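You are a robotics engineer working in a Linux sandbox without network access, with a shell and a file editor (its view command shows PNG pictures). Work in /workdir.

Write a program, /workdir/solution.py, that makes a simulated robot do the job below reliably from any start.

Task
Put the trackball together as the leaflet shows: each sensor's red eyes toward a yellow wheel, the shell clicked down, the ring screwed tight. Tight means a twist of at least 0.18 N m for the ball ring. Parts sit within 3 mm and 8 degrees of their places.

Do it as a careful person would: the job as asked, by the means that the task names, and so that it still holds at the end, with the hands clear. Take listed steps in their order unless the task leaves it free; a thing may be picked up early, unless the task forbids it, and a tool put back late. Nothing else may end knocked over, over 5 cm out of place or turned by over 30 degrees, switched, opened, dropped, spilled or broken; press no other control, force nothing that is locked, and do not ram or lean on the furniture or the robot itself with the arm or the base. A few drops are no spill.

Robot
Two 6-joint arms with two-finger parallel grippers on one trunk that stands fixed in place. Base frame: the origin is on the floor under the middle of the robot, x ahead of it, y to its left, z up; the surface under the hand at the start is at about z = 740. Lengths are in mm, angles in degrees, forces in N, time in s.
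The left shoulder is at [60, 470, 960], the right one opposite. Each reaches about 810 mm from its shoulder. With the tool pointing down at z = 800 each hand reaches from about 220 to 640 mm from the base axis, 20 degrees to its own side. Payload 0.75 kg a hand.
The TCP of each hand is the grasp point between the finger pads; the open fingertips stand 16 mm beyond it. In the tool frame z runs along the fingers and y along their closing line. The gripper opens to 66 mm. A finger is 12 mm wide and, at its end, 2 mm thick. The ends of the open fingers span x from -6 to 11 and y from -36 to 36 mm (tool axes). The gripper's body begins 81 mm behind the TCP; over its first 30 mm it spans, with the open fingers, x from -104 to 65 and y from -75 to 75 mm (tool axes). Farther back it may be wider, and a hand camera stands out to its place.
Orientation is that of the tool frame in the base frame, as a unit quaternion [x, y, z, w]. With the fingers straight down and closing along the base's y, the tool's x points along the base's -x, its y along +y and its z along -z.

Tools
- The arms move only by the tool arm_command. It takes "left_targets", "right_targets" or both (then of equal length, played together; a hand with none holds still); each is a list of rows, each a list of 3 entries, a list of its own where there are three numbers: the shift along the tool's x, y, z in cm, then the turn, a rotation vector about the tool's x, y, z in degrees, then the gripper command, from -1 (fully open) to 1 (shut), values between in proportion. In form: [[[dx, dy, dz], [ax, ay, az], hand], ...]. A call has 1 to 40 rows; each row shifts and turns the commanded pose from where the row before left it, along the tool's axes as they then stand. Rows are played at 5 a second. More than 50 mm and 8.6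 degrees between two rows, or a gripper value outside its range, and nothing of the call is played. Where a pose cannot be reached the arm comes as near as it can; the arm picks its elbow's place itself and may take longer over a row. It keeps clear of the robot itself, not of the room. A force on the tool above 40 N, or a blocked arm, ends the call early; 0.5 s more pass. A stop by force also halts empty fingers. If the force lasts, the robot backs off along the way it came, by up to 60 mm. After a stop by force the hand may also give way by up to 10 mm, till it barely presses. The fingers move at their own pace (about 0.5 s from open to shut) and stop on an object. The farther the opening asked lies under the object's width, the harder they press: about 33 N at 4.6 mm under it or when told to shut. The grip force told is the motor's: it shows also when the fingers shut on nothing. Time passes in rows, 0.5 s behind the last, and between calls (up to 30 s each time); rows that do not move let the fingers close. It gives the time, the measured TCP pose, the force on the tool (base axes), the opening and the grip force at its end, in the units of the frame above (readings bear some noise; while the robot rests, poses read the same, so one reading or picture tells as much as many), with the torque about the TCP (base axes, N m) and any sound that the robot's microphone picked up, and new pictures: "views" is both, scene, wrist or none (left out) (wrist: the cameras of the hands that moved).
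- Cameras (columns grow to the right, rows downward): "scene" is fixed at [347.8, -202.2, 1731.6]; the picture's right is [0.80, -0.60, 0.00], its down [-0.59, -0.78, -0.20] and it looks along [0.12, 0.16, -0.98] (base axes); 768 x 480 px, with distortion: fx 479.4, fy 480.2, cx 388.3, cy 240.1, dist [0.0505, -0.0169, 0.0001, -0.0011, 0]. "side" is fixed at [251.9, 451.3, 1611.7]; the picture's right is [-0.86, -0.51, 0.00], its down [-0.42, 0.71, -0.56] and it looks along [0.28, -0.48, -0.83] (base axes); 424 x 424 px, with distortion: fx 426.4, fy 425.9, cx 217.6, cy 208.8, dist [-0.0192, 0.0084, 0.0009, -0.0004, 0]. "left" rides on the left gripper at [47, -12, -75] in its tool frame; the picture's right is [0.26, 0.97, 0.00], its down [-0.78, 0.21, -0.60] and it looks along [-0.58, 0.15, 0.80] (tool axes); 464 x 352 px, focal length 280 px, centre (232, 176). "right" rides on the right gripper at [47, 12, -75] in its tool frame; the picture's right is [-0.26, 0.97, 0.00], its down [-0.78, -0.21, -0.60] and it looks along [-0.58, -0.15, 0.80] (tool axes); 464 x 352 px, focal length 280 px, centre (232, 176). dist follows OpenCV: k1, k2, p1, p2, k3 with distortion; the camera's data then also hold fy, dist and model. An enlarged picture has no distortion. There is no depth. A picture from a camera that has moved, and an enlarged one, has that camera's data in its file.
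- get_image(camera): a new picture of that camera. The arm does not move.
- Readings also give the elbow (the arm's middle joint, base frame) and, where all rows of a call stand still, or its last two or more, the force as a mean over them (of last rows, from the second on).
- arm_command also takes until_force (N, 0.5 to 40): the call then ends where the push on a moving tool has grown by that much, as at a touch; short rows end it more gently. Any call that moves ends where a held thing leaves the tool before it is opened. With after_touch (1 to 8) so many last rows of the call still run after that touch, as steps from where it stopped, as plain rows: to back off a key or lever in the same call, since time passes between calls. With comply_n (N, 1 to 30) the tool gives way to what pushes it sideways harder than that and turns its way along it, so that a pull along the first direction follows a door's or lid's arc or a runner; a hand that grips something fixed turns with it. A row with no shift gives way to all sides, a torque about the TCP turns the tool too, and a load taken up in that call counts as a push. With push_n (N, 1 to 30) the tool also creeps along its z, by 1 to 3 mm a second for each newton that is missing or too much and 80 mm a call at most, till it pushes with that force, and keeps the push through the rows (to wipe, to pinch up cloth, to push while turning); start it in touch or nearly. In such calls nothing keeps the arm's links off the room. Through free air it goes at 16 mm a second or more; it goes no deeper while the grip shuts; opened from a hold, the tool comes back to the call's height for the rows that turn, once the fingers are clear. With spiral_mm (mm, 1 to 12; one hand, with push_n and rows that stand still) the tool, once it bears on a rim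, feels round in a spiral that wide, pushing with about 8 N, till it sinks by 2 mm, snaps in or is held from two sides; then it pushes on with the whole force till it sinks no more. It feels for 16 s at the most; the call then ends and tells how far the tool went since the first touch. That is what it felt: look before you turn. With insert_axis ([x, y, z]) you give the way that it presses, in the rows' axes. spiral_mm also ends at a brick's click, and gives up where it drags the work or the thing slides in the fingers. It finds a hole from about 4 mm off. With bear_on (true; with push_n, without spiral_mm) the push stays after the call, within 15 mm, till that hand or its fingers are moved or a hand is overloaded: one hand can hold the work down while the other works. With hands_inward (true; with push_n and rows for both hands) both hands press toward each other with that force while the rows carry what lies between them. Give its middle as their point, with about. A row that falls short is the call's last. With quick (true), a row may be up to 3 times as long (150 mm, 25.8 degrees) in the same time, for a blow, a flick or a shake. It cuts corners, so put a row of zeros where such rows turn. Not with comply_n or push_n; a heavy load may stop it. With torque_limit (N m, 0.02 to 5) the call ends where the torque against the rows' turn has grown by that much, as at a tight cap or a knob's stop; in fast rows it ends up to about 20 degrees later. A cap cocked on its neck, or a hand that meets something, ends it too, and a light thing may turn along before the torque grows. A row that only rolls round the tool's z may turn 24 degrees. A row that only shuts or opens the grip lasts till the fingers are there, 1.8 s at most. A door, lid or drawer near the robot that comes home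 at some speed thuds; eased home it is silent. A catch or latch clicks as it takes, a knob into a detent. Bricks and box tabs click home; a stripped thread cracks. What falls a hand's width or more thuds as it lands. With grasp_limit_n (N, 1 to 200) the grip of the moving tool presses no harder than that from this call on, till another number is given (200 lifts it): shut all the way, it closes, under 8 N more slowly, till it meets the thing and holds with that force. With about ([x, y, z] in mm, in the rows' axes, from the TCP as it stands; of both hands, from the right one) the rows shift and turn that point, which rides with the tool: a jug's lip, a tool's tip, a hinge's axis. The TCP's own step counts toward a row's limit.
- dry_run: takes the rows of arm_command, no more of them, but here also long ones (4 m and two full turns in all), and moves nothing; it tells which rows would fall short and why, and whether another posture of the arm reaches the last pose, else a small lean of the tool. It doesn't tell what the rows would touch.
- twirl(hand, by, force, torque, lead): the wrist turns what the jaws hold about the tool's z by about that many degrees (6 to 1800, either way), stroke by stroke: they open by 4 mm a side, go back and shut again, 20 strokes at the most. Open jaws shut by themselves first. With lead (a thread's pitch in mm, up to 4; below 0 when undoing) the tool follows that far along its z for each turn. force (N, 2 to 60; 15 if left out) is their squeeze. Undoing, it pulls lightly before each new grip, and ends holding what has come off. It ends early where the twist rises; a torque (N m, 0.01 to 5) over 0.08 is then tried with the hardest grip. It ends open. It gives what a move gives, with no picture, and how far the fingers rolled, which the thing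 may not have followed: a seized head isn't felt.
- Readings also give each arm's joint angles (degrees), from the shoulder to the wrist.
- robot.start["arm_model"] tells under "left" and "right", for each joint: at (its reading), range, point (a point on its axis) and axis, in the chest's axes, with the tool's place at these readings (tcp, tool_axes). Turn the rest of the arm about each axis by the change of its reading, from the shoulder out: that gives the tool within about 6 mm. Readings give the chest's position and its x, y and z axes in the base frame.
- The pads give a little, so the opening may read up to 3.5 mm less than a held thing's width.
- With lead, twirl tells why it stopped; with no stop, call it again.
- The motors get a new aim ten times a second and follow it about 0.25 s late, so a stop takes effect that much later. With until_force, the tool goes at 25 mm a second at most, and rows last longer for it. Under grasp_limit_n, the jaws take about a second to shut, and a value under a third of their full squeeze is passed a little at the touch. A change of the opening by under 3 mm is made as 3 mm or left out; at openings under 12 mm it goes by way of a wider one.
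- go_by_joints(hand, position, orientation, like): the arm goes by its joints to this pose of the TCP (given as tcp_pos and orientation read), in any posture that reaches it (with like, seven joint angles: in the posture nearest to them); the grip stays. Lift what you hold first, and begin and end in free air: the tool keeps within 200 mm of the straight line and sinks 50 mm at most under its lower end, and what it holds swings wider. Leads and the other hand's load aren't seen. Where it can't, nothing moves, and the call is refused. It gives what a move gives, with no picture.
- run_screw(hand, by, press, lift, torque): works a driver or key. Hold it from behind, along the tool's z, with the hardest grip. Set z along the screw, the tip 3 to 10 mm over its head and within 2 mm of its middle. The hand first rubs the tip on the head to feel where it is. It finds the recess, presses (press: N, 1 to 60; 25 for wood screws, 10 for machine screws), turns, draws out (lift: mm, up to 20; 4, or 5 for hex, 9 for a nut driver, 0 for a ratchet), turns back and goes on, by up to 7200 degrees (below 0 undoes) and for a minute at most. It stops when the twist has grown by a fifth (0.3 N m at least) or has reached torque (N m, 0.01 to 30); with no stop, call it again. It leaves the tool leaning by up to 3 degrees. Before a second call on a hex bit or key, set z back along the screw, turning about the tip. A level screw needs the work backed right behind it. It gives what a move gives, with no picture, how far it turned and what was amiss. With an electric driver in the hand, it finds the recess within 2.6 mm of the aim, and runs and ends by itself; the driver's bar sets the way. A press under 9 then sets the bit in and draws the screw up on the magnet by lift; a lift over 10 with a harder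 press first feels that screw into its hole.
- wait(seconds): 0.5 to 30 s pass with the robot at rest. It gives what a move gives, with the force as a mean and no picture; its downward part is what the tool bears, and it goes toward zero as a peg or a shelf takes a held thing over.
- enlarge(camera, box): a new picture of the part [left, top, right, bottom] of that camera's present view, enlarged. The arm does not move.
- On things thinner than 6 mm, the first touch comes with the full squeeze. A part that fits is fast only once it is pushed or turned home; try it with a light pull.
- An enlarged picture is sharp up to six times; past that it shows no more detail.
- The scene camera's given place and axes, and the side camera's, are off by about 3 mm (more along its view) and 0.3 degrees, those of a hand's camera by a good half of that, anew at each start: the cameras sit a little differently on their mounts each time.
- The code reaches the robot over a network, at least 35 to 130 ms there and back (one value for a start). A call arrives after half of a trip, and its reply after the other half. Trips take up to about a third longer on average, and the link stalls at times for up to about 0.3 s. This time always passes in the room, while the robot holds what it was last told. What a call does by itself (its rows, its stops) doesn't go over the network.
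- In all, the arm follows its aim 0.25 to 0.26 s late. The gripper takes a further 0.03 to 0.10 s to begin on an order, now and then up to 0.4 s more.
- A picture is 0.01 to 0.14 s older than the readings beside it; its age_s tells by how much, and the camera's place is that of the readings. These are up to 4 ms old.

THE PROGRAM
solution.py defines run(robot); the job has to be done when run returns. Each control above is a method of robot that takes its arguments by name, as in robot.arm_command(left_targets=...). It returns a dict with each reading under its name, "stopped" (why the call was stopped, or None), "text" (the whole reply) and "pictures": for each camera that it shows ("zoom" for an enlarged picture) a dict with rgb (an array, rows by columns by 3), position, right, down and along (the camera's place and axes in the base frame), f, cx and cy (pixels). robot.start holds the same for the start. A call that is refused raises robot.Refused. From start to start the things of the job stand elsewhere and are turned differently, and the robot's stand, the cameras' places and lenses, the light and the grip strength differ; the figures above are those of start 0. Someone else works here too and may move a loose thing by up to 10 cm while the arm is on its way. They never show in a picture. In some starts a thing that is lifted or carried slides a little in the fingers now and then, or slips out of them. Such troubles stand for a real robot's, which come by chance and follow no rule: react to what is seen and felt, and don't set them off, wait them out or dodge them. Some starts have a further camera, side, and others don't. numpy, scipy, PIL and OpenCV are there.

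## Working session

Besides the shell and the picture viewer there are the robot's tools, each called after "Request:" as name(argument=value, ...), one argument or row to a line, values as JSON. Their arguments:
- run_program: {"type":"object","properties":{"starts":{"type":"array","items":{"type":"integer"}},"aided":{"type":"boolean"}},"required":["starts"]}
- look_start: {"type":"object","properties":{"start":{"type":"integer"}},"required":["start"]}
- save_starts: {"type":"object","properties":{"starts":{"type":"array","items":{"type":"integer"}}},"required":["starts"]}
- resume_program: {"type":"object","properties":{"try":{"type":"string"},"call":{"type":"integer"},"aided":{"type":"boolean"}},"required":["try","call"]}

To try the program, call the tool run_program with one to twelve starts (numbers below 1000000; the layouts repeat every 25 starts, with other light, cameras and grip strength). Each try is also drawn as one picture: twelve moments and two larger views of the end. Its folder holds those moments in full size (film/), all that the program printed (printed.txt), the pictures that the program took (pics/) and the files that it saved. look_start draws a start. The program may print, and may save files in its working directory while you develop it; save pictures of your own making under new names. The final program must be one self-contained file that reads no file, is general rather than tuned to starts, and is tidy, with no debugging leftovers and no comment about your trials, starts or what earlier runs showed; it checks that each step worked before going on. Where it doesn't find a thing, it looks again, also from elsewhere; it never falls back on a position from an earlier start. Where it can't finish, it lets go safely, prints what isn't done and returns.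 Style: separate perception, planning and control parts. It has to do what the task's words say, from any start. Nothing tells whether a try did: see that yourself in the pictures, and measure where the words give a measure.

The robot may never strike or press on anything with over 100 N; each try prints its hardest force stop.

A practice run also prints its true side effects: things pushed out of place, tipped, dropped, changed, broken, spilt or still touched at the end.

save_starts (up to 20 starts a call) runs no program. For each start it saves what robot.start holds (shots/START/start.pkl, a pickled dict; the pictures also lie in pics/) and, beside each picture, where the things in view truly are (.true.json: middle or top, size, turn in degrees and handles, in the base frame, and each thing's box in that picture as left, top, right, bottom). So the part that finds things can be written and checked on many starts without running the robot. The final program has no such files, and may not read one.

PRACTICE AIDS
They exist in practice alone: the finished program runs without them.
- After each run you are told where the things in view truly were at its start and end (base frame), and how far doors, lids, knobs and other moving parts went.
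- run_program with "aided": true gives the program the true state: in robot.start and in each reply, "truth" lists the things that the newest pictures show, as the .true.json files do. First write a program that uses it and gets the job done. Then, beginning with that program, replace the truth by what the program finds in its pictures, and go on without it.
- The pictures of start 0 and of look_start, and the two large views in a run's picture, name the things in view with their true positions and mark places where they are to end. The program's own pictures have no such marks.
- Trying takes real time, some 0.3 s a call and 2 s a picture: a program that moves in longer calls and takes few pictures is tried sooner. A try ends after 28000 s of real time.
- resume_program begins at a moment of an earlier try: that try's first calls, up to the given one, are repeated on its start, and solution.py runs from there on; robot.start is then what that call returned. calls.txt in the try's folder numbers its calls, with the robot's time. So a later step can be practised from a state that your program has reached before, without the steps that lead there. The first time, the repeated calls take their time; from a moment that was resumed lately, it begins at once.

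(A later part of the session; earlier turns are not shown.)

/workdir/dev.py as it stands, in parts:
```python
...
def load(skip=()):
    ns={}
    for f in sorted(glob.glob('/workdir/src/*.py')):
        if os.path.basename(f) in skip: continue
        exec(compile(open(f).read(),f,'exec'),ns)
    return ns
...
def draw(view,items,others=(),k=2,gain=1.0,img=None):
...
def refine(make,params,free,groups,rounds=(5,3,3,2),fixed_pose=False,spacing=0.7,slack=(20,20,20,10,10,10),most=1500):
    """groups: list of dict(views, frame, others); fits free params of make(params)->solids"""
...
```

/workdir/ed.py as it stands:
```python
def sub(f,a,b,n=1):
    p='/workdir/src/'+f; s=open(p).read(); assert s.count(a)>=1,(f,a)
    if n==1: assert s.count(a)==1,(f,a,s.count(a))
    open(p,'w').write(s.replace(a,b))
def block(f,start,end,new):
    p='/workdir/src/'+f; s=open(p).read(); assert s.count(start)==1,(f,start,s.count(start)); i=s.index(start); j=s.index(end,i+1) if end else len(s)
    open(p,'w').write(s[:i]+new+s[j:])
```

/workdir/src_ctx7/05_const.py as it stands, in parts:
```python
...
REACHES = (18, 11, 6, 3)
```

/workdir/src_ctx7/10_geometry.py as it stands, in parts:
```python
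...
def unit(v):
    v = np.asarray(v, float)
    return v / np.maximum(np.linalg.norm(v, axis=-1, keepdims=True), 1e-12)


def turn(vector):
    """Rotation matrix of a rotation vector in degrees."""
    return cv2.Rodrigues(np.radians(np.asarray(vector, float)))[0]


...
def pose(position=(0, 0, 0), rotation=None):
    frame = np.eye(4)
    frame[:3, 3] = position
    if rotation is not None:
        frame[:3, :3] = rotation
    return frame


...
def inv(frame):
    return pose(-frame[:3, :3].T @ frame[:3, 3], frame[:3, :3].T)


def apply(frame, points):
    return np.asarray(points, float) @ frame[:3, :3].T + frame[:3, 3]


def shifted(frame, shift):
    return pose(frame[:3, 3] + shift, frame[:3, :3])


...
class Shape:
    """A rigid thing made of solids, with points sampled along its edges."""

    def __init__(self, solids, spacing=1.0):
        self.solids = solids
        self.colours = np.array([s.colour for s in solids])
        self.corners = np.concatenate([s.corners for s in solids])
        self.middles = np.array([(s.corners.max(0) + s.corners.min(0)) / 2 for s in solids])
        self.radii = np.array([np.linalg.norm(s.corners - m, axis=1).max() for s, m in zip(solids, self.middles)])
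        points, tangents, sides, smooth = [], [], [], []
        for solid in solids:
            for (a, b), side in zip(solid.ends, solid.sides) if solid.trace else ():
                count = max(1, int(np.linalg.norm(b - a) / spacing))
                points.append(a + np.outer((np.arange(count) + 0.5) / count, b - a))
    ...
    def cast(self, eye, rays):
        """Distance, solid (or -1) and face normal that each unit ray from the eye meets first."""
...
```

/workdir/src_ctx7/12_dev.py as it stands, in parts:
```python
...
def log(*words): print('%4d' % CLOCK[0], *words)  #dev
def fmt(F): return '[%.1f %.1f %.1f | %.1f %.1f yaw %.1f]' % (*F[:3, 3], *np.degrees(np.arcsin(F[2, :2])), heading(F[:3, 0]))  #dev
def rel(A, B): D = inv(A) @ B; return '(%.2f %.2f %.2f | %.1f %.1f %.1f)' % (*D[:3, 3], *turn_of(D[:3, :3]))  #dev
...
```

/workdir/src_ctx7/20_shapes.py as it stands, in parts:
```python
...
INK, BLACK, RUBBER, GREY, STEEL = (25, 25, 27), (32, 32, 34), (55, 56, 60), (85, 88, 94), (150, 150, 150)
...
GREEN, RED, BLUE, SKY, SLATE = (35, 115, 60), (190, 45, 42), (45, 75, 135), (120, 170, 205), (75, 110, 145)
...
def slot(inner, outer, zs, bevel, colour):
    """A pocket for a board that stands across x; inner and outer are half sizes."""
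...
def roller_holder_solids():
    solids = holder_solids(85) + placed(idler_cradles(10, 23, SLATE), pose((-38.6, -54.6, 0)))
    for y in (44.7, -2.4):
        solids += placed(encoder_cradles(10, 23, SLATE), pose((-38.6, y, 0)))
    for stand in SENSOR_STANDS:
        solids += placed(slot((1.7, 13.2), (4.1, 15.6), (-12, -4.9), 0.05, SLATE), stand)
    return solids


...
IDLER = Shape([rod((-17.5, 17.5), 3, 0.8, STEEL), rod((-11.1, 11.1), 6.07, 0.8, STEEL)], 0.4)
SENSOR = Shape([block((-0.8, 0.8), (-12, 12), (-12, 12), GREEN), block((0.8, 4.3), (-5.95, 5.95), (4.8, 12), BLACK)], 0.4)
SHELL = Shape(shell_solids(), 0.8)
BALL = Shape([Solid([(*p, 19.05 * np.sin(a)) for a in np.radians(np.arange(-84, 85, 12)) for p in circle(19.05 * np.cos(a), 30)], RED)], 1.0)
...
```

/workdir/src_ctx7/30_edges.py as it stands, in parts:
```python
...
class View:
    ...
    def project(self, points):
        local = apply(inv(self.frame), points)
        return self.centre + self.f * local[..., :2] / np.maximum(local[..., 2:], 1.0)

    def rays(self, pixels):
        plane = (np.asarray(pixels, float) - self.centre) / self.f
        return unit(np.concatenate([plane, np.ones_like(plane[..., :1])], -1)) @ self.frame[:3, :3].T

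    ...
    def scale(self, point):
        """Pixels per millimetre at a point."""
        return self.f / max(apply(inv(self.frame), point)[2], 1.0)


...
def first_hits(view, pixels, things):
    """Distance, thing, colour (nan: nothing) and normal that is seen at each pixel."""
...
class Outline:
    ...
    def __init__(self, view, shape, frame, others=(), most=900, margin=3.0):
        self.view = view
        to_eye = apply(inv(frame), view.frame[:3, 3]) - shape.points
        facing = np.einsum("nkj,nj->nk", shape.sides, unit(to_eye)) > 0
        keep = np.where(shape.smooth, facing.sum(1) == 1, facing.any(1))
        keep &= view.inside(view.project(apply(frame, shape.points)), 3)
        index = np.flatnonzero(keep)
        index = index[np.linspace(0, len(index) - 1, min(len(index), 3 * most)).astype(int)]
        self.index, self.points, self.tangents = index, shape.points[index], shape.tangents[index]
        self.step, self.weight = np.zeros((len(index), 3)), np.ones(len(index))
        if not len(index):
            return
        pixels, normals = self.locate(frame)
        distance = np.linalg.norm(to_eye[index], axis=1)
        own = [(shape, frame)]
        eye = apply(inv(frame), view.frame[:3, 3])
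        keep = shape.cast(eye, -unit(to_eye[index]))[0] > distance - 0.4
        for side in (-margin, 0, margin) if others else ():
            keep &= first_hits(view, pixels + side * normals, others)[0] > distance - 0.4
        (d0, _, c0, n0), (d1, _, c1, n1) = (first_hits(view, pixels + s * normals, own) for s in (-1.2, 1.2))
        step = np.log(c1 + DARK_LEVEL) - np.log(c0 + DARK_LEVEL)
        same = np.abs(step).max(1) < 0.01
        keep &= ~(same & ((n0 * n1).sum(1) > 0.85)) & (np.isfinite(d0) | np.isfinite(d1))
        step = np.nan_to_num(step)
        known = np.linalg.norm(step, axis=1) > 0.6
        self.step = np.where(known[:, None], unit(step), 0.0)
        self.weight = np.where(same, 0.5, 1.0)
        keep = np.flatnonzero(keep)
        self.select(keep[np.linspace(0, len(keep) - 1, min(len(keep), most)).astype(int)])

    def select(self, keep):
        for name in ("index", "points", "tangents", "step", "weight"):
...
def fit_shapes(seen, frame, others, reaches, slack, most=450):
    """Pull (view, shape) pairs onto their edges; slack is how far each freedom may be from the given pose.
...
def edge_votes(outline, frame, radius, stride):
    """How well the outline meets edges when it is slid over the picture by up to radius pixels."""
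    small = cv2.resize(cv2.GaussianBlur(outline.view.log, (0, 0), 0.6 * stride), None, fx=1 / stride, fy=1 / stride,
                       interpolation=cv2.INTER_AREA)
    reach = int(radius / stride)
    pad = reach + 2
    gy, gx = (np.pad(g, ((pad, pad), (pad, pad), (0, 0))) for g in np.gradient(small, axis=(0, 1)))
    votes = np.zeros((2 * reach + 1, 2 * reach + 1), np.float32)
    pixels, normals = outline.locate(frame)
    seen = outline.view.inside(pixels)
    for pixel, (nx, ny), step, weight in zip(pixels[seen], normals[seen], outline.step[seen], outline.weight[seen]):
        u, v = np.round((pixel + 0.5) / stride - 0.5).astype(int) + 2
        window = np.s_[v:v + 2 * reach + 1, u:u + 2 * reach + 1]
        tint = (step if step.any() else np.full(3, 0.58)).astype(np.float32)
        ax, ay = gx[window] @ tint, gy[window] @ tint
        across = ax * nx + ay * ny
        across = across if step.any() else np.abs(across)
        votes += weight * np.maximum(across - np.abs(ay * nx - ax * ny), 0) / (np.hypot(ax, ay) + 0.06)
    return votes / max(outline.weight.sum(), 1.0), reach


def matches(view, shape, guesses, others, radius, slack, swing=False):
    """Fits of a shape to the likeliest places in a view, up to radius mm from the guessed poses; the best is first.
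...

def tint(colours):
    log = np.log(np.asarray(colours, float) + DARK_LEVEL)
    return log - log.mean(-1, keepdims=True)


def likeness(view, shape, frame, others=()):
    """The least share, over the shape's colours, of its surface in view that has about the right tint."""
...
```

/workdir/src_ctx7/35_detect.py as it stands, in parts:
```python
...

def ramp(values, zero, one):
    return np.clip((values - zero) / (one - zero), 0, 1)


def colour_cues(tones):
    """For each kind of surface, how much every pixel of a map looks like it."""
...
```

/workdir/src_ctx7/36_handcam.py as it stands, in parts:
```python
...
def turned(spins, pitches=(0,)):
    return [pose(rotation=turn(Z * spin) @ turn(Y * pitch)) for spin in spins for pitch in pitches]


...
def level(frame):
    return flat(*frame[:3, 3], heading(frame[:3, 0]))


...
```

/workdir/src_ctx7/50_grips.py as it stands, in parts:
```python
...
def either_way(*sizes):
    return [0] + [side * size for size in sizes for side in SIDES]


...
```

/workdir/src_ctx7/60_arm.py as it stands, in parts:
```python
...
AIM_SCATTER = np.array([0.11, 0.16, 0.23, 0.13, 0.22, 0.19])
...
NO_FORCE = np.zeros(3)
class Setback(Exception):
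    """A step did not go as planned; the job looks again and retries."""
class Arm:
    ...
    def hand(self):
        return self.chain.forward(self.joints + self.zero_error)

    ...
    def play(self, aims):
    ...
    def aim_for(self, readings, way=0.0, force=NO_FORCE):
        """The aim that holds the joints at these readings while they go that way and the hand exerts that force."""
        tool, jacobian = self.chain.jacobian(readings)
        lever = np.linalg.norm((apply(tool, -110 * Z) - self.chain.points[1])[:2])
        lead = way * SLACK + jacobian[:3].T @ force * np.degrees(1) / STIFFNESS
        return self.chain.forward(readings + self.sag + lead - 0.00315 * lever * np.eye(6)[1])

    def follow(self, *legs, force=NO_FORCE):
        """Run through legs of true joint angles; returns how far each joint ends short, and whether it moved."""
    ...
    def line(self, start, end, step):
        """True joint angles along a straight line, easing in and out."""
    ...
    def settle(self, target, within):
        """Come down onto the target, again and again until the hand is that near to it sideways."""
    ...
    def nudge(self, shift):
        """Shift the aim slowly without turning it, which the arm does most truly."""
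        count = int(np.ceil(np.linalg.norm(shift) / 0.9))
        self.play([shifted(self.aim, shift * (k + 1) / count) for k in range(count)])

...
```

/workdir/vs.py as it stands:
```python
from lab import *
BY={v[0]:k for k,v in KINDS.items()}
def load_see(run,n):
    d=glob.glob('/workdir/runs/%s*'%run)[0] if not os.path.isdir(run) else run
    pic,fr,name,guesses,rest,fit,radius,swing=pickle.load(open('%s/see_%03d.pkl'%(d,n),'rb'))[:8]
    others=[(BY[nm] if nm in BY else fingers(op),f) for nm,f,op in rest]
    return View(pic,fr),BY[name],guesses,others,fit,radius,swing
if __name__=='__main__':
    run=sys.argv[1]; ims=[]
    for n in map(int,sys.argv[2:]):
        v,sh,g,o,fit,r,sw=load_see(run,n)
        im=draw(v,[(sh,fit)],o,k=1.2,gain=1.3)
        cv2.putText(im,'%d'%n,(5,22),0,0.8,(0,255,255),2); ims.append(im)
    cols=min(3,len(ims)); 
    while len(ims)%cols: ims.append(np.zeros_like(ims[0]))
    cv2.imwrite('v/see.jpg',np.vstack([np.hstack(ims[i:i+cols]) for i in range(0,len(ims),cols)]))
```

```bash
cd /workdir; export OMP_NUM_THREADS=1 OPENBLAS_NUM_THREADS=1; cat ed.py; sed -n '30,80p' dev.py; python - <<'E'
from ed import *
f='src/60_arm.py'
block(f,'    def follow(self','    def line(self','''    def follow(self, *legs, force=NO_FORCE, onward=None):
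        """Run through legs of true joint angles; returns how far each joint ends short, and whether it moved.

        On the last leg the joints take up their slack toward the change of angles that is to follow, if one is given.
        """
        here, aims, moved = self.joints, [], False
        for leg in legs:
            readings = np.array(leg) - self.zero_error
            ways = np.clip(np.diff(np.r_[[here], readings], axis=0) * len(leg) / 0.06, -1, 1)
            moved |= np.abs(ways[-1]) > 0.9
            if leg is legs[-1] and onward is not None:
                ways[:] = np.clip(onward / 0.08, -1, 1)
            aims += [self.aim_for(joints, way, force) for joints, way in zip([here, *readings], [ways[0], *ways])]
            aims.append(aims[-1])
            self.sag_spread += (AIM_SCATTER / 3) ** 2 * min(1.0, 0.1 + np.abs(readings[-1] - here).max() / 40)
            here = readings[-1]
        self.play(aims)
        return here - self.joints, moved

    def follow_freely(self, *legs, onward=None):
        """Follow legs through free air, and learn the joints' sag from where they end."""
        short, moved = self.follow(*legs, onward=onward)
        gain = moved * self.sag_spread / (self.sag_spread + AIM_SCATTER ** 2)
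        self.sag += gain * np.clip(short, -1.0, 1.0)
        self.sag_spread *= 1 - gain

''')
block(f,'    def settle(self','    def nudge(self','''    def settle(self, target, within, way=-Z):
        """Come onto the target on the way that leads on from it, again and again until the hand is that near to it sideways."""
        over = shifted(target, -2.5 * way)
        for attempt in range(12):
            last = self.line(over, target, 3.0)
            onward = self.line(target, shifted(target, 12 * way), 12.0)[-1] - last[-1]
            self.follow_freely(self.line(self.hand, over, 3.0), last, onward=onward)
            miss = np.abs(self.hand[:3, 3] - target[:3, 3])
            if max(*miss[:2], miss[2] - 1.0) < within * (1 + max(0, attempt - 4) / 4):
                log('   settled', attempt + 1, rel(target, self.hand))  #dev
                return
        raise Setback(f"the {self.side} hand does not come to rest at its place")

''')
E
grep -n 'def line' -B3 -A3 src/60_arm.py
```

```text
def sub(f,a,b,n=1):
    p='/workdir/src/'+f; s=open(p).read(); assert s.count(a)>=1,(f,a)
    if n==1: assert s.count(a)==1,(f,a,s.count(a))
    open(p,'w').write(s.replace(a,b))
def block(f,start,end,new):
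    p='/workdir/src/'+f; s=open(p).read(); assert s.count(start)==1,(f,start,s.count(start)); i=s.index(start); j=s.index(end,i+1) if end else len(s)
    open(p,'w').write(s[:i]+new+s[j:])
        D=[]
        for n in free:
            Q=dict(P); Q[n]+=1e-3; s2=make(Q); d=[]
            for a,b in zip(sh.solids,s2):
                if not a.trace: continue
                dc=(b.corners-a.corners)/1e-3
                for e0,e1 in a.ends:
                    i0=np.abs(a.corners-e0).sum(1).argmin(); i1=np.abs(a.corners-e1).sum(1).argmin()
                    c=max(1,int(np.linalg.norm(e1-e0)/spacing)); t=((np.arange(c)+.5)/c)[:,None]
                    d.append(dc[i0]*(1-t)+dc[i1]*t)
            D.append(np.concatenate(d))
        D=np.array(D); x=np.zeros(len(free))
        for g in groups:
            g['o']=[o for o in (Outline(v,sh,g['frame'],g.get('others',()),most) for v in g['views']) if len(o.index)>5]
            for o in g['o']:
                o.offs,o.wts=o.crossings(g['frame'],reach); o.pix,o.nrm=o.locate(g['frame'])
        N=len(free)+6*len(groups)
        for width in np.geomspace(1.3*reach,max(.45*reach,1.2),8):
            H=np.eye(N)*0.05; b=np.zeros(N); tot=[]
            H[:len(free),:len(free)]+=np.eye(len(free))*1.0
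            for gi,g in enumerate(groups):
                sl=np.r_[np.arange(len(free)),len(free)+6*gi+np.arange(6)]
                H[sl[-6:],sl[-6:]]+=4/np.square(np.array(g.get('slack',slack),float))
                for o in g['o']:
                    pts=o.points+np.einsum('k,knj->nj',x,D[:,o.index])
                    m=((o.view.project(apply(g['frame'],pts))-o.pix)*o.nrm).sum(1)[:,None]-o.offs; k=np.abs(m).argmin(1); m=m[np.arange(len(m)),k]
                    w=o.wts[np.arange(len(m)),k]*np.maximum(1-(m/width)**2,0)**2
                    Jp=o.jacobian(g['frame']); Jx=np.einsum('nj,knj->nk',Jp[:,:3]@g['frame'][:3,:3],D[:,o.index])
                    Jm=np.c_[Jx,Jp]; H[np.ix_(sl,sl)]+=Jm.T@(Jm*w[:,None]); b[sl]-=Jm.T@(w*m); tot.append(np.abs(m)<1)
            s=np.linalg.solve(H,b); x+=s[:len(free)]
            for gi,g in enumerate(groups):
                d=s[len(free)+6*gi:][:6]; g['frame']=pose(g['frame'][:3,3]+d[:3],turn(d[3:])@g['frame'][:3,:3])
        for n,v in zip(free,x): P[n]+=v
        print('reach',reach,'inl',np.concatenate(tot).mean().round(3))
    sd=np.sqrt(np.diag(np.linalg.inv(H)))
    print(', '.join('%s=%.2f(%.2f)'%(n,P[n],e) for n,e in zip(free,sd)))
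    return P
142-        self.sag += gain * np.clip(short, -1.0, 1.0)
143-        self.sag_spread *= 1 - gain
144-
145:    def line(self, start, end, step):
146-        """True joint angles along a straight line, easing in and out."""
147-        distance, twist = gap(start, end)
148-        leg = [self.joints + self.zero_error]Traceback (most recent call last):
  File "<stdin>", line 3, in <module>
  File "/workdir/ed.py", line 6, in block
    p='/workdir/src/'+f; s=open(p).read(); assert s.count(start)==1,(f,start,s.count(start)); i=s.index(start); j=s.index(end,i+1) if end else len(s)
                           ~~~~^^^
FileNotFoundError: [Errno 2] No such file or directory: '/workdir/src/src/60_arm.py'
```

```bash
cd /workdir; export OMP_NUM_THREADS=1 OPENBLAS_NUM_THREADS=1; python - <<'E'
from ed import *
f='60_arm.py'
block(f,'    def follow(self','    def line(self','''    def follow(self, *legs, force=NO_FORCE, onward=None):
        """Run through legs of true joint angles; returns how far each joint ends short, and whether it moved.

        On the last leg the joints take up their slack toward the change of angles that is to follow, if one is given.
        """
        here, aims, moved = self.joints, [], False
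        for leg in legs:
            readings = np.array(leg) - self.zero_error
            ways = np.clip(np.diff(np.r_[[here], readings], axis=0) * len(leg) / 0.06, -1, 1)
            moved |= np.abs(ways[-1]) > 0.9
            if leg is legs[-1] and onward is not None:
                ways[:] = np.clip(onward / 0.08, -1, 1)
            aims += [self.aim_for(joints, way, force) for joints, way in zip([here, *readings], [ways[0], *ways])]
            aims.append(aims[-1])
            self.sag_spread += (AIM_SCATTER / 3) ** 2 * min(1.0, 0.1 + np.abs(readings[-1] - here).max() / 40)
            here = readings[-1]
        self.play(aims)
        return here - self.joints, moved

    def follow_freely(self, *legs, onward=None):
        """Follow legs through free air, and learn the joints' sag from where they end."""
        short, moved = self.follow(*legs, onward=onward)
        gain = moved * self.sag_spread / (self.sag_spread + AIM_SCATTER ** 2)
        self.sag += gain * np.clip(short, -1.0, 1.0)
        self.sag_spread *= 1 - gain

''')
block(f,'    def settle(self','    def nudge(self','''    def settle(self, target, within, way=-Z):
        """Come onto the target along the way that leads on from it, until the hand is that near to it sideways."""
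        over = shifted(target, -2.5 * way)
        for attempt in range(12):
            last = self.line(over, target, 3.0)
            onward = self.line(target, shifted(target, 12 * way), 12.0)[-1] - last[-1]
            self.follow_freely(self.line(self.hand, over, 3.0), last, onward=onward)
            miss = np.abs(self.hand[:3, 3] - target[:3, 3])
            if max(*miss[:2], miss[2] - 1.0) < within * (1 + max(0, attempt - 4) / 4):
                log('   settled', attempt + 1, rel(target, self.hand))  #dev
                return
        raise Setback(f"the {self.side} hand does not come to rest at its place")

''')
E
cat > cs.py <<'E'
from vs import *
def make(P): return [block((-P['t'],P['t']),(-P['w'],P['w']),(-12,12),GREEN),block((P['t'],P['x']),(-P['y'],P['y']),(P['z0'],P['z1']),BLACK)]
P=dict(t=.8,w=12,x=4.3,y=5.95,z0=4.8,z1=12)
L=[('041_start100',33),('041_start126',38),('041_start126',47),('041_start126',41),('041_start100',44),('041_start119',47),('041_start113',49),('041_start105',41),('041_start108',35),('041_start108',38)]
ims=[]
BO=Shape(make(P)[:1],.4); G=[]
for r,n in L:
    v,sh,g,o,fit,_,_=load_see(r,n)
    f=fit_shapes([(v,BO)],fit,o+[(Shape(make(P)[1:]),fit)],(4,3,3),(3,3,3,5,5,5)); print(r,n,f.score,rel(fit,f.frame))
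    G.append(dict(views=[v],frame=f.frame,others=o))
Q=refine(make,dict(P,z1=11,x=4.5,z0=4),['t','w','x','y','z0','z1'],G,rounds=(9,7,5,3,3,2),spacing=.4)
S=Shape(make(Q),.4)
for g in G[:6]: ims.append(draw(g['views'][0],[(S,g['frame'])],g['others'],k=1.2,gain=1.6))
cv2.imwrite('v/see.jpg',np.vstack([np.hstack(ims[:3]),np.hstack(ims[3:])]))
# eyes: red blobs projected on the block's face
for g in G:
    v=g['views'][0]; t=tint(v.rgb); m=((t[...,0]-t[...,1])>0.45)&((t[...,1]-t[...,2])<0.2)
    lab,k=ndimage.label(m)
    for i in range(1,k+1):
        px=np.argwhere(lab==i)[:,::-1]
        if len(px)<150: continue
        e=apply(inv(g['frame']),v.frame[:3,3]); d=v.rays(px)@g['frame'][:3,:3]; p=e+d*((Q['x']-e[0])/d[:,:1])
        print(len(px),p.min(0)[1:],p.max(0)[1:],'ray',d.mean(0))
E
python cs.py
```

```text
041_start100 33 0.93646408839779 (-0.50 -0.17 -1.19 | -0.6 -0.4 0.3)
041_start126 38 0.9818181818181818 (-0.40 -0.11 -0.94 | -0.5 -0.3 0.2)
041_start126 47 0.9864130434782609 (-0.10 -0.08 -0.22 | 0.2 -0.1 -0.1)
041_start126 41 0.9650537634408602 (-0.09 -0.06 -0.20 | 0.1 -0.1 -0.0)
041_start100 44 0.95 (-0.29 -0.08 0.63 | -0.4 -0.2 -0.2)
041_start119 47 0.8943965517241379 (-1.33 -0.38 2.10 | -0.9 -1.0 -0.6)
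041_start113 49 0.9640883977900553 (-0.54 -0.15 1.21 | -0.5 -0.4 -0.2)
041_start105 41 0.9315789473684211 (-0.59 -0.12 1.27 | -0.7 -0.4 -0.3)
041_start108 35 0.9278846153846154 (0.05 0.18 0.11 | -1.0 0.0 0.4)
041_start108 38 0.9125560538116592 (-0.06 0.01 -0.13 | -0.1 -0.1 0.1)
reach 9 inl 0.834
reach 7 inl 0.848
reach 5 inl 0.857
reach 3 inl 0.855
reach 3 inl 0.854
reach 2 inl 0.851
t=0.85(0.01), w=12.45(0.09), x=4.71(0.05), y=6.14(0.05), z0=4.86(0.04), z1=11.42(0.02)
509 [1.46 5.41] [4.67 9.7 ] ray [-0.37 -0.1  -0.92]
507 [-4.88  5.38] [-1.55  9.66] ray [-0.37 -0.17 -0.91]
474 [1.47 5.38] [4.71 9.56] ray [-0.38 -0.08 -0.92]
444 [-4.73  5.5 ] [-1.61  9.54] ray [-0.38 -0.15 -0.91]
463 [1.55 4.96] [4.73 9.29] ray [-0.38 -0.09 -0.92]
468 [-4.84  4.99] [-1.38  9.25] ray [-0.37 -0.15 -0.91]
404 [1.47 5.27] [4.84 9.47] ray [-0.38 -0.1  -0.92]
431 [-4.88  5.2 ] [-1.54  9.45] ray [-0.38 -0.16 -0.91]
506 [1.47 5.46] [4.69 9.62] ray [-0.39 -0.1  -0.91]
488 [-4.85  5.48] [-1.56  9.52] ray [-0.39 -0.17 -0.91]
579 [1.42 5.6 ] [4.72 9.73] ray [-0.42 -0.12 -0.9 ]
571 [-4.93  5.54] [-1.43  9.72] ray [-0.42 -0.18 -0.89]
```

View /workdir/v/see.jpg

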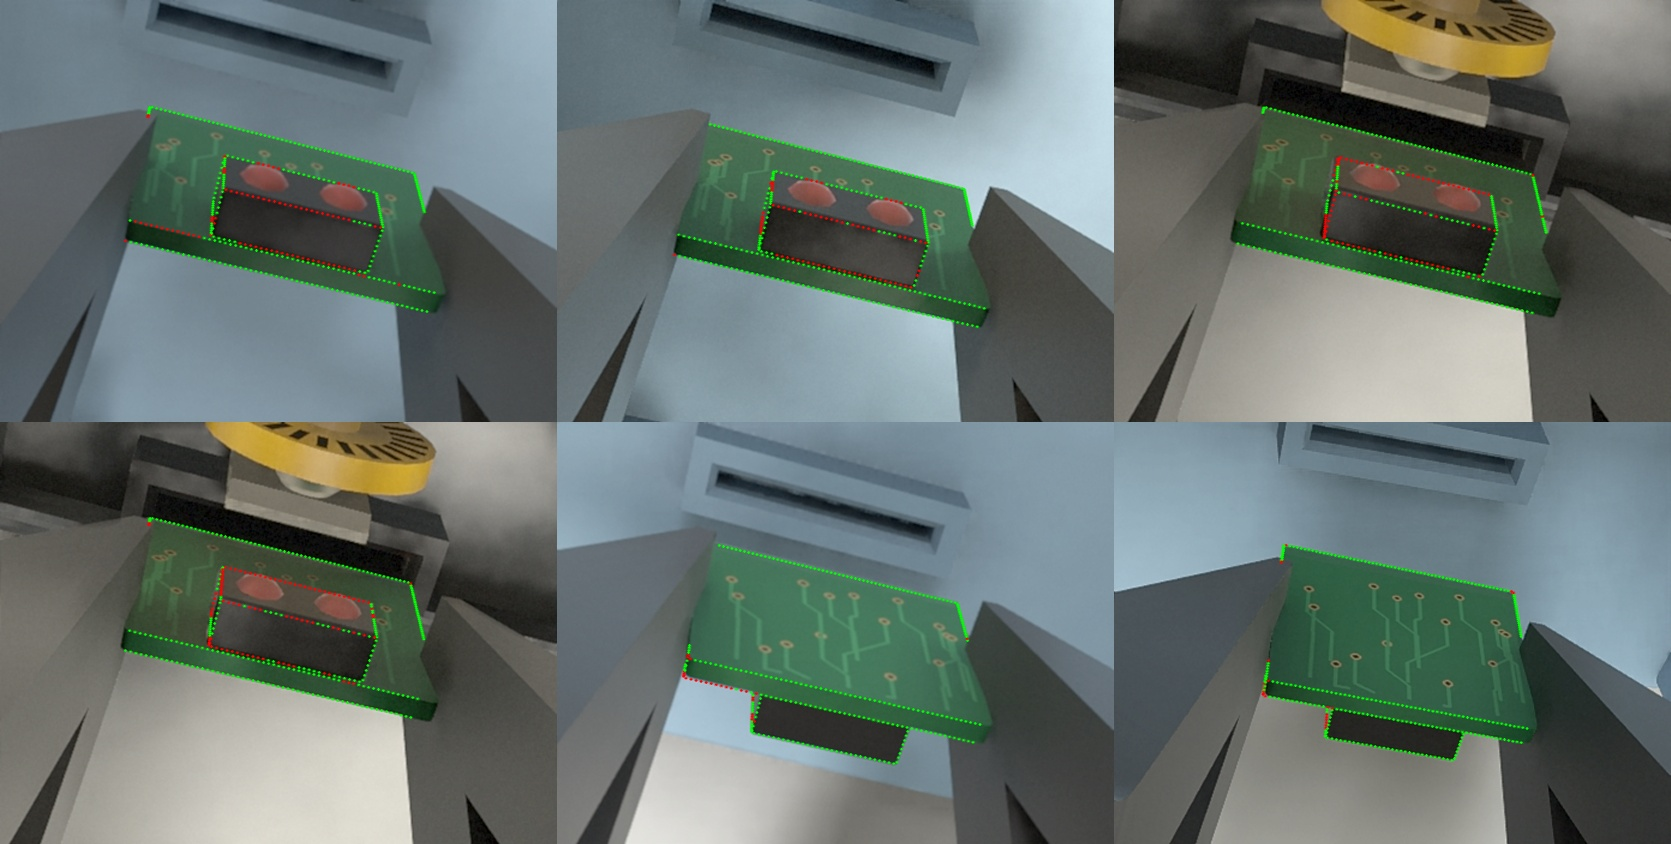

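```bash
cd /workdir; export OMP_NUM_THREADS=1 OPENBLAS_NUM_THREADS=1; cat > cs.py <<'E'
from vs import *
def make(P): return [block((-P['t'],P['t']),(-P['w'],P['w']),(-12,12),GREEN),block((P['t'],P['x']),(-P['y'],P['y']),(P['z0'],P['z1']),BLACK)]
P=dict(t=.8,w=12,x=4.5,y=6,z0=4.8,z1=11.5)
BO=Shape(make(P)[:1],.4); G=[]; ALL=[]
for d in sorted(glob.glob('runs/0[34][0189]_start*')):
    for l in open(d+'/printed.txt'):
        if 'see#' in l and ' sensor r' in l: ALL.append((d,int(l.split('#')[1].split()[0]),l.split()[3],float(l.split()[4][1:])))
pickle.dump(ALL,open('sensor_looks.pkl','wb')); print(len(ALL))
for r,n,rad,s in ALL:
    if s<0.72 or rad=='r18' or n>60: continue
    v,sh,g,o,fit,_,_=load_see(r,n)
    f=fit_shapes([(v,BO)],fit,o+[(Shape(make(P)[1:]),fit)],(4,3,3),(3,3,3,5,5,5))
    if f.score>0.9 and f.count>180: G.append(dict(views=[v],frame=f.frame,others=o,front=apply(inv(f.frame),v.frame[:3,3])[0]>0))
print(len(G),sum(g['front'] for g in G))
Q=refine(make,P,['x','y','z0','z1'],G,rounds=(7,5,3,3),spacing=.4)
for w in (True,False): refine(make,Q,['x','y','z0','z1','t'] if w else ['x','y','t'],[g for g in G if g['front']==w],rounds=(3,),spacing=.4)
E
python cs.py
```

```text
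289
68 31
reach 7 inl 0.843
reach 5 inl 0.851
reach 3 inl 0.843
reach 3 inl 0.847
x=4.61(0.00), y=5.92(0.00), z0=5.13(0.02), z1=11.37(0.01)
reach 3 inl 0.787
x=4.68(0.01), y=5.91(0.00), z0=5.32(0.03), z1=11.67(0.02), t=0.81(0.00)
reach 3 inl 0.922
x=4.64(0.01), y=5.97(0.00), t=0.83(0.00)
```

```bash
cd /workdir; export OMP_NUM_THREADS=1 OPENBLAS_NUM_THREADS=1; python - <<'E'
from ed import *
sub('10_geometry.py','''    """A rigid thing made of solids, with points sampled along its edges."""

    def __init__(self, solids, spacing=1.0):
        self.solids = solids
''','''    """A rigid thing made of solids, with points sampled along its edges; with a key, only that colour's borders count."""

    def __init__(self, solids, spacing=1.0, key=None):
        self.solids, self.key = solids, key
''')
sub('20_shapes.py','''SENSOR = Shape([block((-0.8, 0.8), (-12, 12), (-12, 12), GREEN), block((0.8, 4.3), (-5.95, 5.95), (4.8, 12), BLACK)], 0.4)
''','''SENSOR = Shape([block((-0.8, 0.8), (-12, 12), (-12, 12), GREEN), block((0.8, 4.7), (-5.95, 5.95), (5.2, 11.6), BLACK)], 0.4)
SENSOR_GREEN = Shape(SENSOR.solids, 0.4, GREEN)
''')
sub('20_shapes.py','slot((1.7, 13.2), (4.1, 15.6), (-12, -4.9), 0.05, SLATE)','slot((0.85, 12.15), (4.1, 15.6), (-12, -4.9), 0.95, SLATE)')
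sub('30_edges.py','''        self.weight = np.where(same, 0.5, 1.0)
''','''        self.weight = np.where(same, 0.5, 1.0)
        if shape.key is not None:
            entering = (c1 == shape.key).all(1).astype(float) - (c0 == shape.key).all(1)
            self.step, keep = np.outer(entering, unit(tint(shape.key))), keep & (entering != 0)
''')
sub('30_edges.py','''        tint = (step if step.any() else np.full(3, 0.58)).astype(np.float32)
        ax, ay = gx[window] @ tint, gy[window] @ tint
''','''        mix = (step if step.any() else np.full(3, 0.58)).astype(np.float32)
        ax, ay = gx[window] @ mix, gy[window] @ mix
''')
E
cat > ts.py <<'E'
from vs import *
from multiprocessing import Pool
ALL=pickle.load(open('sensor_looks.pkl','rb'))
def loc(view,guesses,others,radius,tilt):
    slack=(0.6*radius,)*3+(tilt,tilt,3+0.4*radius)
    rough=matches(view,SENSOR_GREEN,guesses,others,radius,slack)
    out=[]
    for r in rough[:3]:
        f=fit_shapes([(view,SENSOR)],r.frame,others,(4,3),slack)
        out.append((r.score+f.score+0.5*likeness(view,SENSOR,f.frame,others),r,f))
    return max(out,key=lambda o:o[0])
def one(a):
    r,n,rad,s=a
    v,sh,g,o,fit,radius,_=load_see(r,n)
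    held=rad=='r5'; t0=time.time()
    if held: G=[g[0]@pose(Z*8)@pose(rotation=turn(Y*l))@pose(-Z*8) for l in either_way(4,8,12,16,20,24)]; tilt=5
    elif rad=='r18': G=[level(g[0])@x for x in turned((-5,5,175,185))]; tilt=1.5
    else: G=[level(g[0])]; tilt=1.5
    t,rf,f=loc(v,G,o,radius,tilt)
    return a,rf.score,f.score,t-rf.score-f.score,rel(fit,f.frame),rel(rf.frame,f.frame),f.frame,time.time()-t0,fmt(f.frame)
if __name__=='__main__':
    L=[a for a in ALL if a[2] in sys.argv[1].split(',') and a[1]<75]
    R=Pool(8).map(one,L); pickle.dump(R,open('ts.pkl','wb'))
    R.sort(key=lambda x:x[1]+x[2]); print(len(R),np.mean([x[7] for x in R]),np.percentile([x[1] for x in R],[5,25,50]),np.percentile([x[2] for x in R],[5,25,50]))
    for x in R[:14]: print(x[0][0][-8:],x[0][1:],'%.2f %.2f l%.2f'%(x[1],x[2],2*x[3]),x[4],x[5])
    ims=[]
    for x in R[:16]:
        v,sh,g,o,fit,radius,_=load_see(*x[0][:2]); im=draw(v,[(SENSOR,x[6])],o,k=0.9,gain=1.3); cv2.putText(im,'%s:%d'%(x[0][0].split('start')[-1],x[0][1]),(5,22),0,0.7,(0,255,255),2); ims.append(im)
    cv2.imwrite('v/see.jpg',np.vstack([np.hstack(ims[i:i+4]) for i in range(0,16,4)]))
E
nproc; python ts.py r5
```

```text
1
79 1.305713164655468 [0.65 0.73 0.8 ] [0.65 0.76 0.8 ]
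start105 (70, 'r5', 0.75) 0.59 0.76 l0.80 (-6.00 -1.32 -0.81 | 2.2 26.1 -0.1) (0.06 0.07 -2.36 | -0.0 -0.1 -0.0)
start105 (53, 'r5', 0.68) 0.64 0.72 l0.92 (-3.94 -0.11 -0.38 | -1.1 17.6 0.3) (0.43 0.07 -0.54 | 1.0 -3.0 -0.0)
start105 (72, 'r5', 0.73) 0.63 0.75 l0.92 (-4.16 -0.99 -1.06 | -4.6 17.5 1.1) (0.33 -0.26 -0.68 | 0.5 -2.6 0.4)
start105 (74, 'r5', 0.69) 0.69 0.74 l0.90 (-3.54 1.02 -0.74 | 4.7 15.2 -0.9) (0.82 -0.36 -2.63 | 1.4 -4.7 0.5)
start105 (57, 'r5', 0.66) 0.66 0.78 l0.78 (1.69 0.53 -0.03 | 2.5 -8.5 -1.0) (-0.29 -0.03 -0.71 | 0.4 -0.4 -0.1)
start103 (58, 'r5', 0.46) 0.81 0.63 l0.81 (-9.76 -3.49 4.08 | 6.5 32.2 -4.3) (0.19 -0.05 0.10 | 1.5 0.0 0.1)
start103 (72, 'r5', 0.73) 0.81 0.65 l0.47 (0.43 -0.05 -0.08 | 0.5 2.0 0.3) (0.29 0.18 -0.38 | -0.4 -0.1 -0.0)
start105 (59, 'r5', 0.65) 0.67 0.80 l0.78 (1.65 0.57 -0.08 | 2.6 -8.3 -1.1) (-0.28 -0.02 -0.69 | 0.5 -0.4 -0.2)
start103 (66, 'r5', 0.68) 0.91 0.57 l0.96 (0.20 -0.12 0.44 | 0.8 1.7 0.3) (-0.03 -0.09 0.08 | 0.6 0.0 0.3)
start105 (61, 'r5', 0.68) 0.65 0.83 l0.79 (1.66 0.58 -0.08 | 2.7 -8.4 -1.1) (-0.27 -0.03 -0.68 | 0.4 -0.4 -0.1)
start100 (47, 'r5', 0.92) 0.69 0.79 l0.96 (-0.15 -0.04 0.30 | -0.2 -0.2 -0.1) (-0.23 -0.11 0.23 | -0.2 0.1 -0.2)
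start105 (55, 'r5', 0.66) 0.67 0.82 l0.74 (-5.30 2.69 -2.87 | 0.6 19.8 -0.1) (-0.05 0.39 -4.35 | 0.4 -0.7 0.6)
start105 (68, 'r5', 0.74) 0.69 0.79 l0.91 (-4.07 -1.45 -0.84 | -6.0 17.4 1.2) (0.42 0.44 -2.87 | 0.6 -2.6 0.1)
start107 (56, 'r5', 0.74) 0.84 0.65 l0.78 (-4.81 -1.09 0.79 | 7.0 21.9 -1.2) (-0.04 -0.15 -0.48 | 1.0 0.5 -0.2)
```

View /workdir/v/see.jpg

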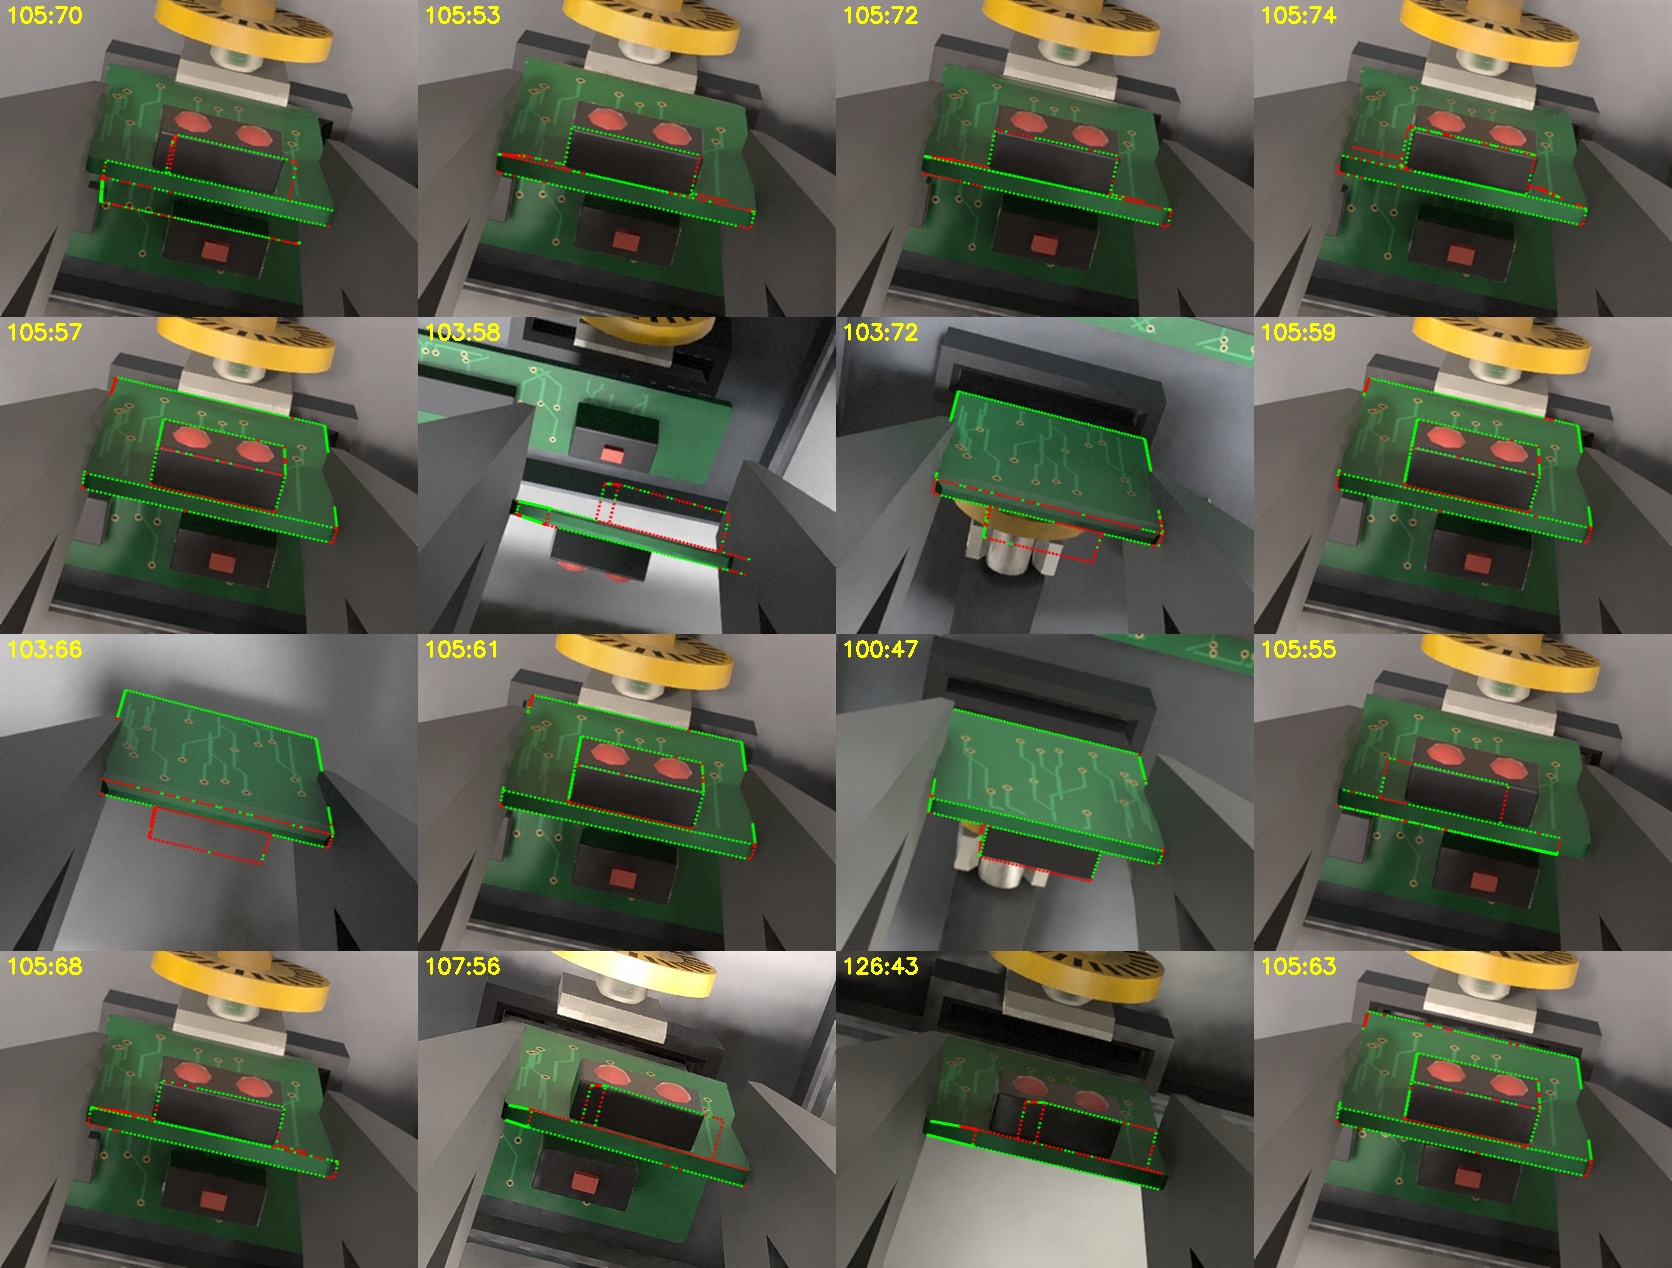

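```bash
cd /workdir; export OMP_NUM_THREADS=1 OPENBLAS_NUM_THREADS=1; cp src_ctx7/10_geometry.py src/; python - <<'E'
from ed import *
sub('20_shapes.py','SENSOR_GREEN = Shape(SENSOR.solids, 0.4, GREEN)\n','')
sub('30_edges.py','''        if shape.key is not None:
            entering = (c1 == shape.key).all(1).astype(float) - (c0 == shape.key).all(1)
            self.step, keep = np.outer(entering, unit(tint(shape.key))), keep & (entering != 0)
''','')
sub('30_edges.py','''def tint(colours):''','''def board_matches(view, guesses, others, radius, slack, stride=3):
    """Fits of the sensor, begun where its board covers the most green that no other thing accounts for."""
    eye, peaks = view.frame[:3, 3], []
    pixels = np.stack(np.meshgrid(*(np.arange(0, size, stride) for size in view.size)), -1)
    rays, log = view.rays(pixels.reshape(-1, 2)), view.log[::stride, ::stride]
    depth, _, colours, _ = first_hits(view, pixels.reshape(-1, 2), others)
    green = 2 * ramp(log[..., 1] - np.maximum(log[..., 0], log[..., 2]), 0.02, 0.16) - 1
    green = np.minimum(green, np.where((colours == GREEN).all(1), 0.1, 1).reshape(green.shape)).astype(np.float32)
    dark = (2 * ramp(log.mean(-1) - np.median(log), -0.2, -0.6) - 1).astype(np.float32)
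    for guess in guesses:
        reach = int(radius * view.scale(guess[:3, 3]) / stride)
        distance, solid, _ = SENSOR.cast(apply(inv(guess), eye), rays @ guess[:3, :3])
        solid = np.where(distance < depth, solid, -1).reshape(green.shape)
        votes = sum(share * cv2.matchTemplate(np.pad(cue, reach), (solid == k).astype(np.float32), cv2.TM_CCORR)
                    for k, share, cue in ((0, 1.0, green), (1, 0.3, dark)))
        v, u = np.unravel_index(votes.argmax(), votes.shape)
        ray = view.rays(view.project(guess[:3, 3]) + (np.array([u, v]) - reach) * stride)
        peaks.append((votes.max(), pose(eye + ray * np.linalg.norm(guess[:3, 3] - eye), guess[:3, :3])))
    peaks.sort(key=lambda peak: -peak[0])
    return [fit_shapes([(view, SENSOR)], start, others, REACHES[1:], slack) for votes, start in peaks[:3] if votes >= peaks[0][0] - 0.04 * abs(peaks[0][0])]


def ramp(values, zero, one):
    return np.clip((values - zero) / (one - zero), 0, 1)


def tint(colours):''')
sub('35_detect.py','''def ramp(values, zero, one):
    return np.clip((values - zero) / (one - zero), 0, 1)


''','')
E
cat > ts.py <<'E'
from vs import *
ALL=pickle.load(open('sensor_looks.pkl','rb'))
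def loc(view,guesses,others,radius,tilt):
    slack=(0.6*radius,)*3+(tilt,tilt,3+0.4*radius)
    return max([(f.score+0.5*likeness(view,SENSOR,f.frame,others),f) for f in board_matches(view,guesses,others,radius,slack)],key=lambda o:o[0])
def one(a):
    r,n,rad,s=a
    v,sh,g,o,fit,radius,_=load_see(r,n)
    held=rad=='r5'; t0=time.time()
    if held: G=[g[0]@pose(Z*8)@pose(rotation=turn(Y*l))@pose(-Z*8) for l in range(-30,31,2)]; tilt=3
    elif rad=='r18': G=[level(g[0])@x for x in turned((-5,0,5,175,180,185))]; tilt=1.5
    else: G=[level(g[0])]; tilt=1.5
    t,f=loc(v,G,o,radius,tilt)
    return a,0,f.score,t-f.score,rel(fit,f.frame),'',f.frame,time.time()-t0,fmt(f.frame)
if __name__=='__main__':
    L=[a for a in ALL if a[2] in sys.argv[1].split(',') and a[1]<75]
    R=list(map(one,L)); pickle.dump(R,open('ts.pkl','wb'))
    R.sort(key=lambda x:x[1]+x[2]); print(len(R),np.mean([x[7] for x in R]),np.percentile([x[2] for x in R],[5,25,50]))
    for x in R[:12]: print(x[0][0][-8:],x[0][1:],'%.2f l%.2f'%(x[2],2*x[3]),x[4],x[8])
    ims=[]
    for x in R[:12]:
        v,sh,g,o,fit,radius,_=load_see(*x[0][:2]); im=draw(v,[(SENSOR,x[6])],o,k=0.9,gain=1.3); cv2.putText(im,'%s:%d'%(x[0][0].split('start')[-1],x[0][1]),(5,22),0,0.7,(0,255,255),2); ims.append(im)
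    cv2.imwrite('v/see.jpg',np.vstack([np.hstack(ims[i:i+4]) for i in range(0,12,4)]))
E
python ts.py r5
```

```text
79 0.162808765338946 [0.65 0.74 0.8 ]
start103 (58, 'r5', 0.46) 0.39 l0.64 (-1.75 0.04 1.49 | -0.1 -12.6 0.0) [255.4 8.6 789.8 | 1.9 -0.3 yaw 1.0]
8_start2 (71, 'r5', 0.81) 0.62 l0.78 (1.20 0.59 2.29 | -0.3 0.8 0.2) [324.3 72.3 793.5 | -5.2 -6.5 yaw -82.2]
start103 (66, 'r5', 0.68) 0.63 l0.76 (1.34 0.69 -3.16 | 0.5 1.0 0.2) [313.2 222.7 781.1 | -4.4 1.7 yaw -61.5]
start126 (41, 'r5', 0.77) 0.65 l0.73 (1.00 0.66 2.42 | -0.6 0.7 0.3) [326.9 80.8 776.5 | -0.2 0.0 yaw -92.7]
start103 (72, 'r5', 0.73) 0.65 l0.47 (0.43 -0.05 -0.09 | 0.5 2.0 0.3) [247.6 8.0 775.9 | 0.0 -0.2 yaw 0.1]
start100 (38, 'r5', 0.74) 0.65 l0.80 (-0.10 -0.02 -0.20 | -0.1 -0.1 0.1) [335.2 -11.1 774.7 | -0.5 -1.1 yaw 161.7]
start107 (53, 'r5', 0.6) 0.69 l0.76 (-0.35 -0.16 -1.19 | -0.7 -0.2 0.3) [548.7 126.0 785.9 | -7.2 7.7 yaw -91.0]
start108 (47, 'r5', 0.77) 0.69 l0.74 (-4.21 0.17 3.16 | 1.3 21.8 0.1) [363.3 46.0 784.4 | -24.4 0.1 yaw 167.5]
start103 (52, 'r5', 0.65) 0.71 l0.83 (4.63 0.26 6.06 | 1.2 -11.3 -0.6) [252.6 11.3 782.7 | 11.8 1.0 yaw 0.4]
start126 (43, 'r5', 0.78) 0.71 l0.74 (0.10 0.04 0.25 | 0.1 0.0 -0.0) [326.3 82.1 775.4 | 0.8 0.3 yaw -93.2]
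start105 (72, 'r5', 0.73) 0.72 l0.79 (1.17 0.24 -1.20 | 1.2 -7.8 -0.6) [322.8 -7.2 773.5 | 7.9 1.8 yaw 92.0]
start105 (70, 'r5', 0.75) 0.72 l0.78 (1.07 0.28 -1.29 | 1.4 -7.4 -0.6) [322.0 -7.4 772.4 | 7.7 1.5 yaw 92.3]
```

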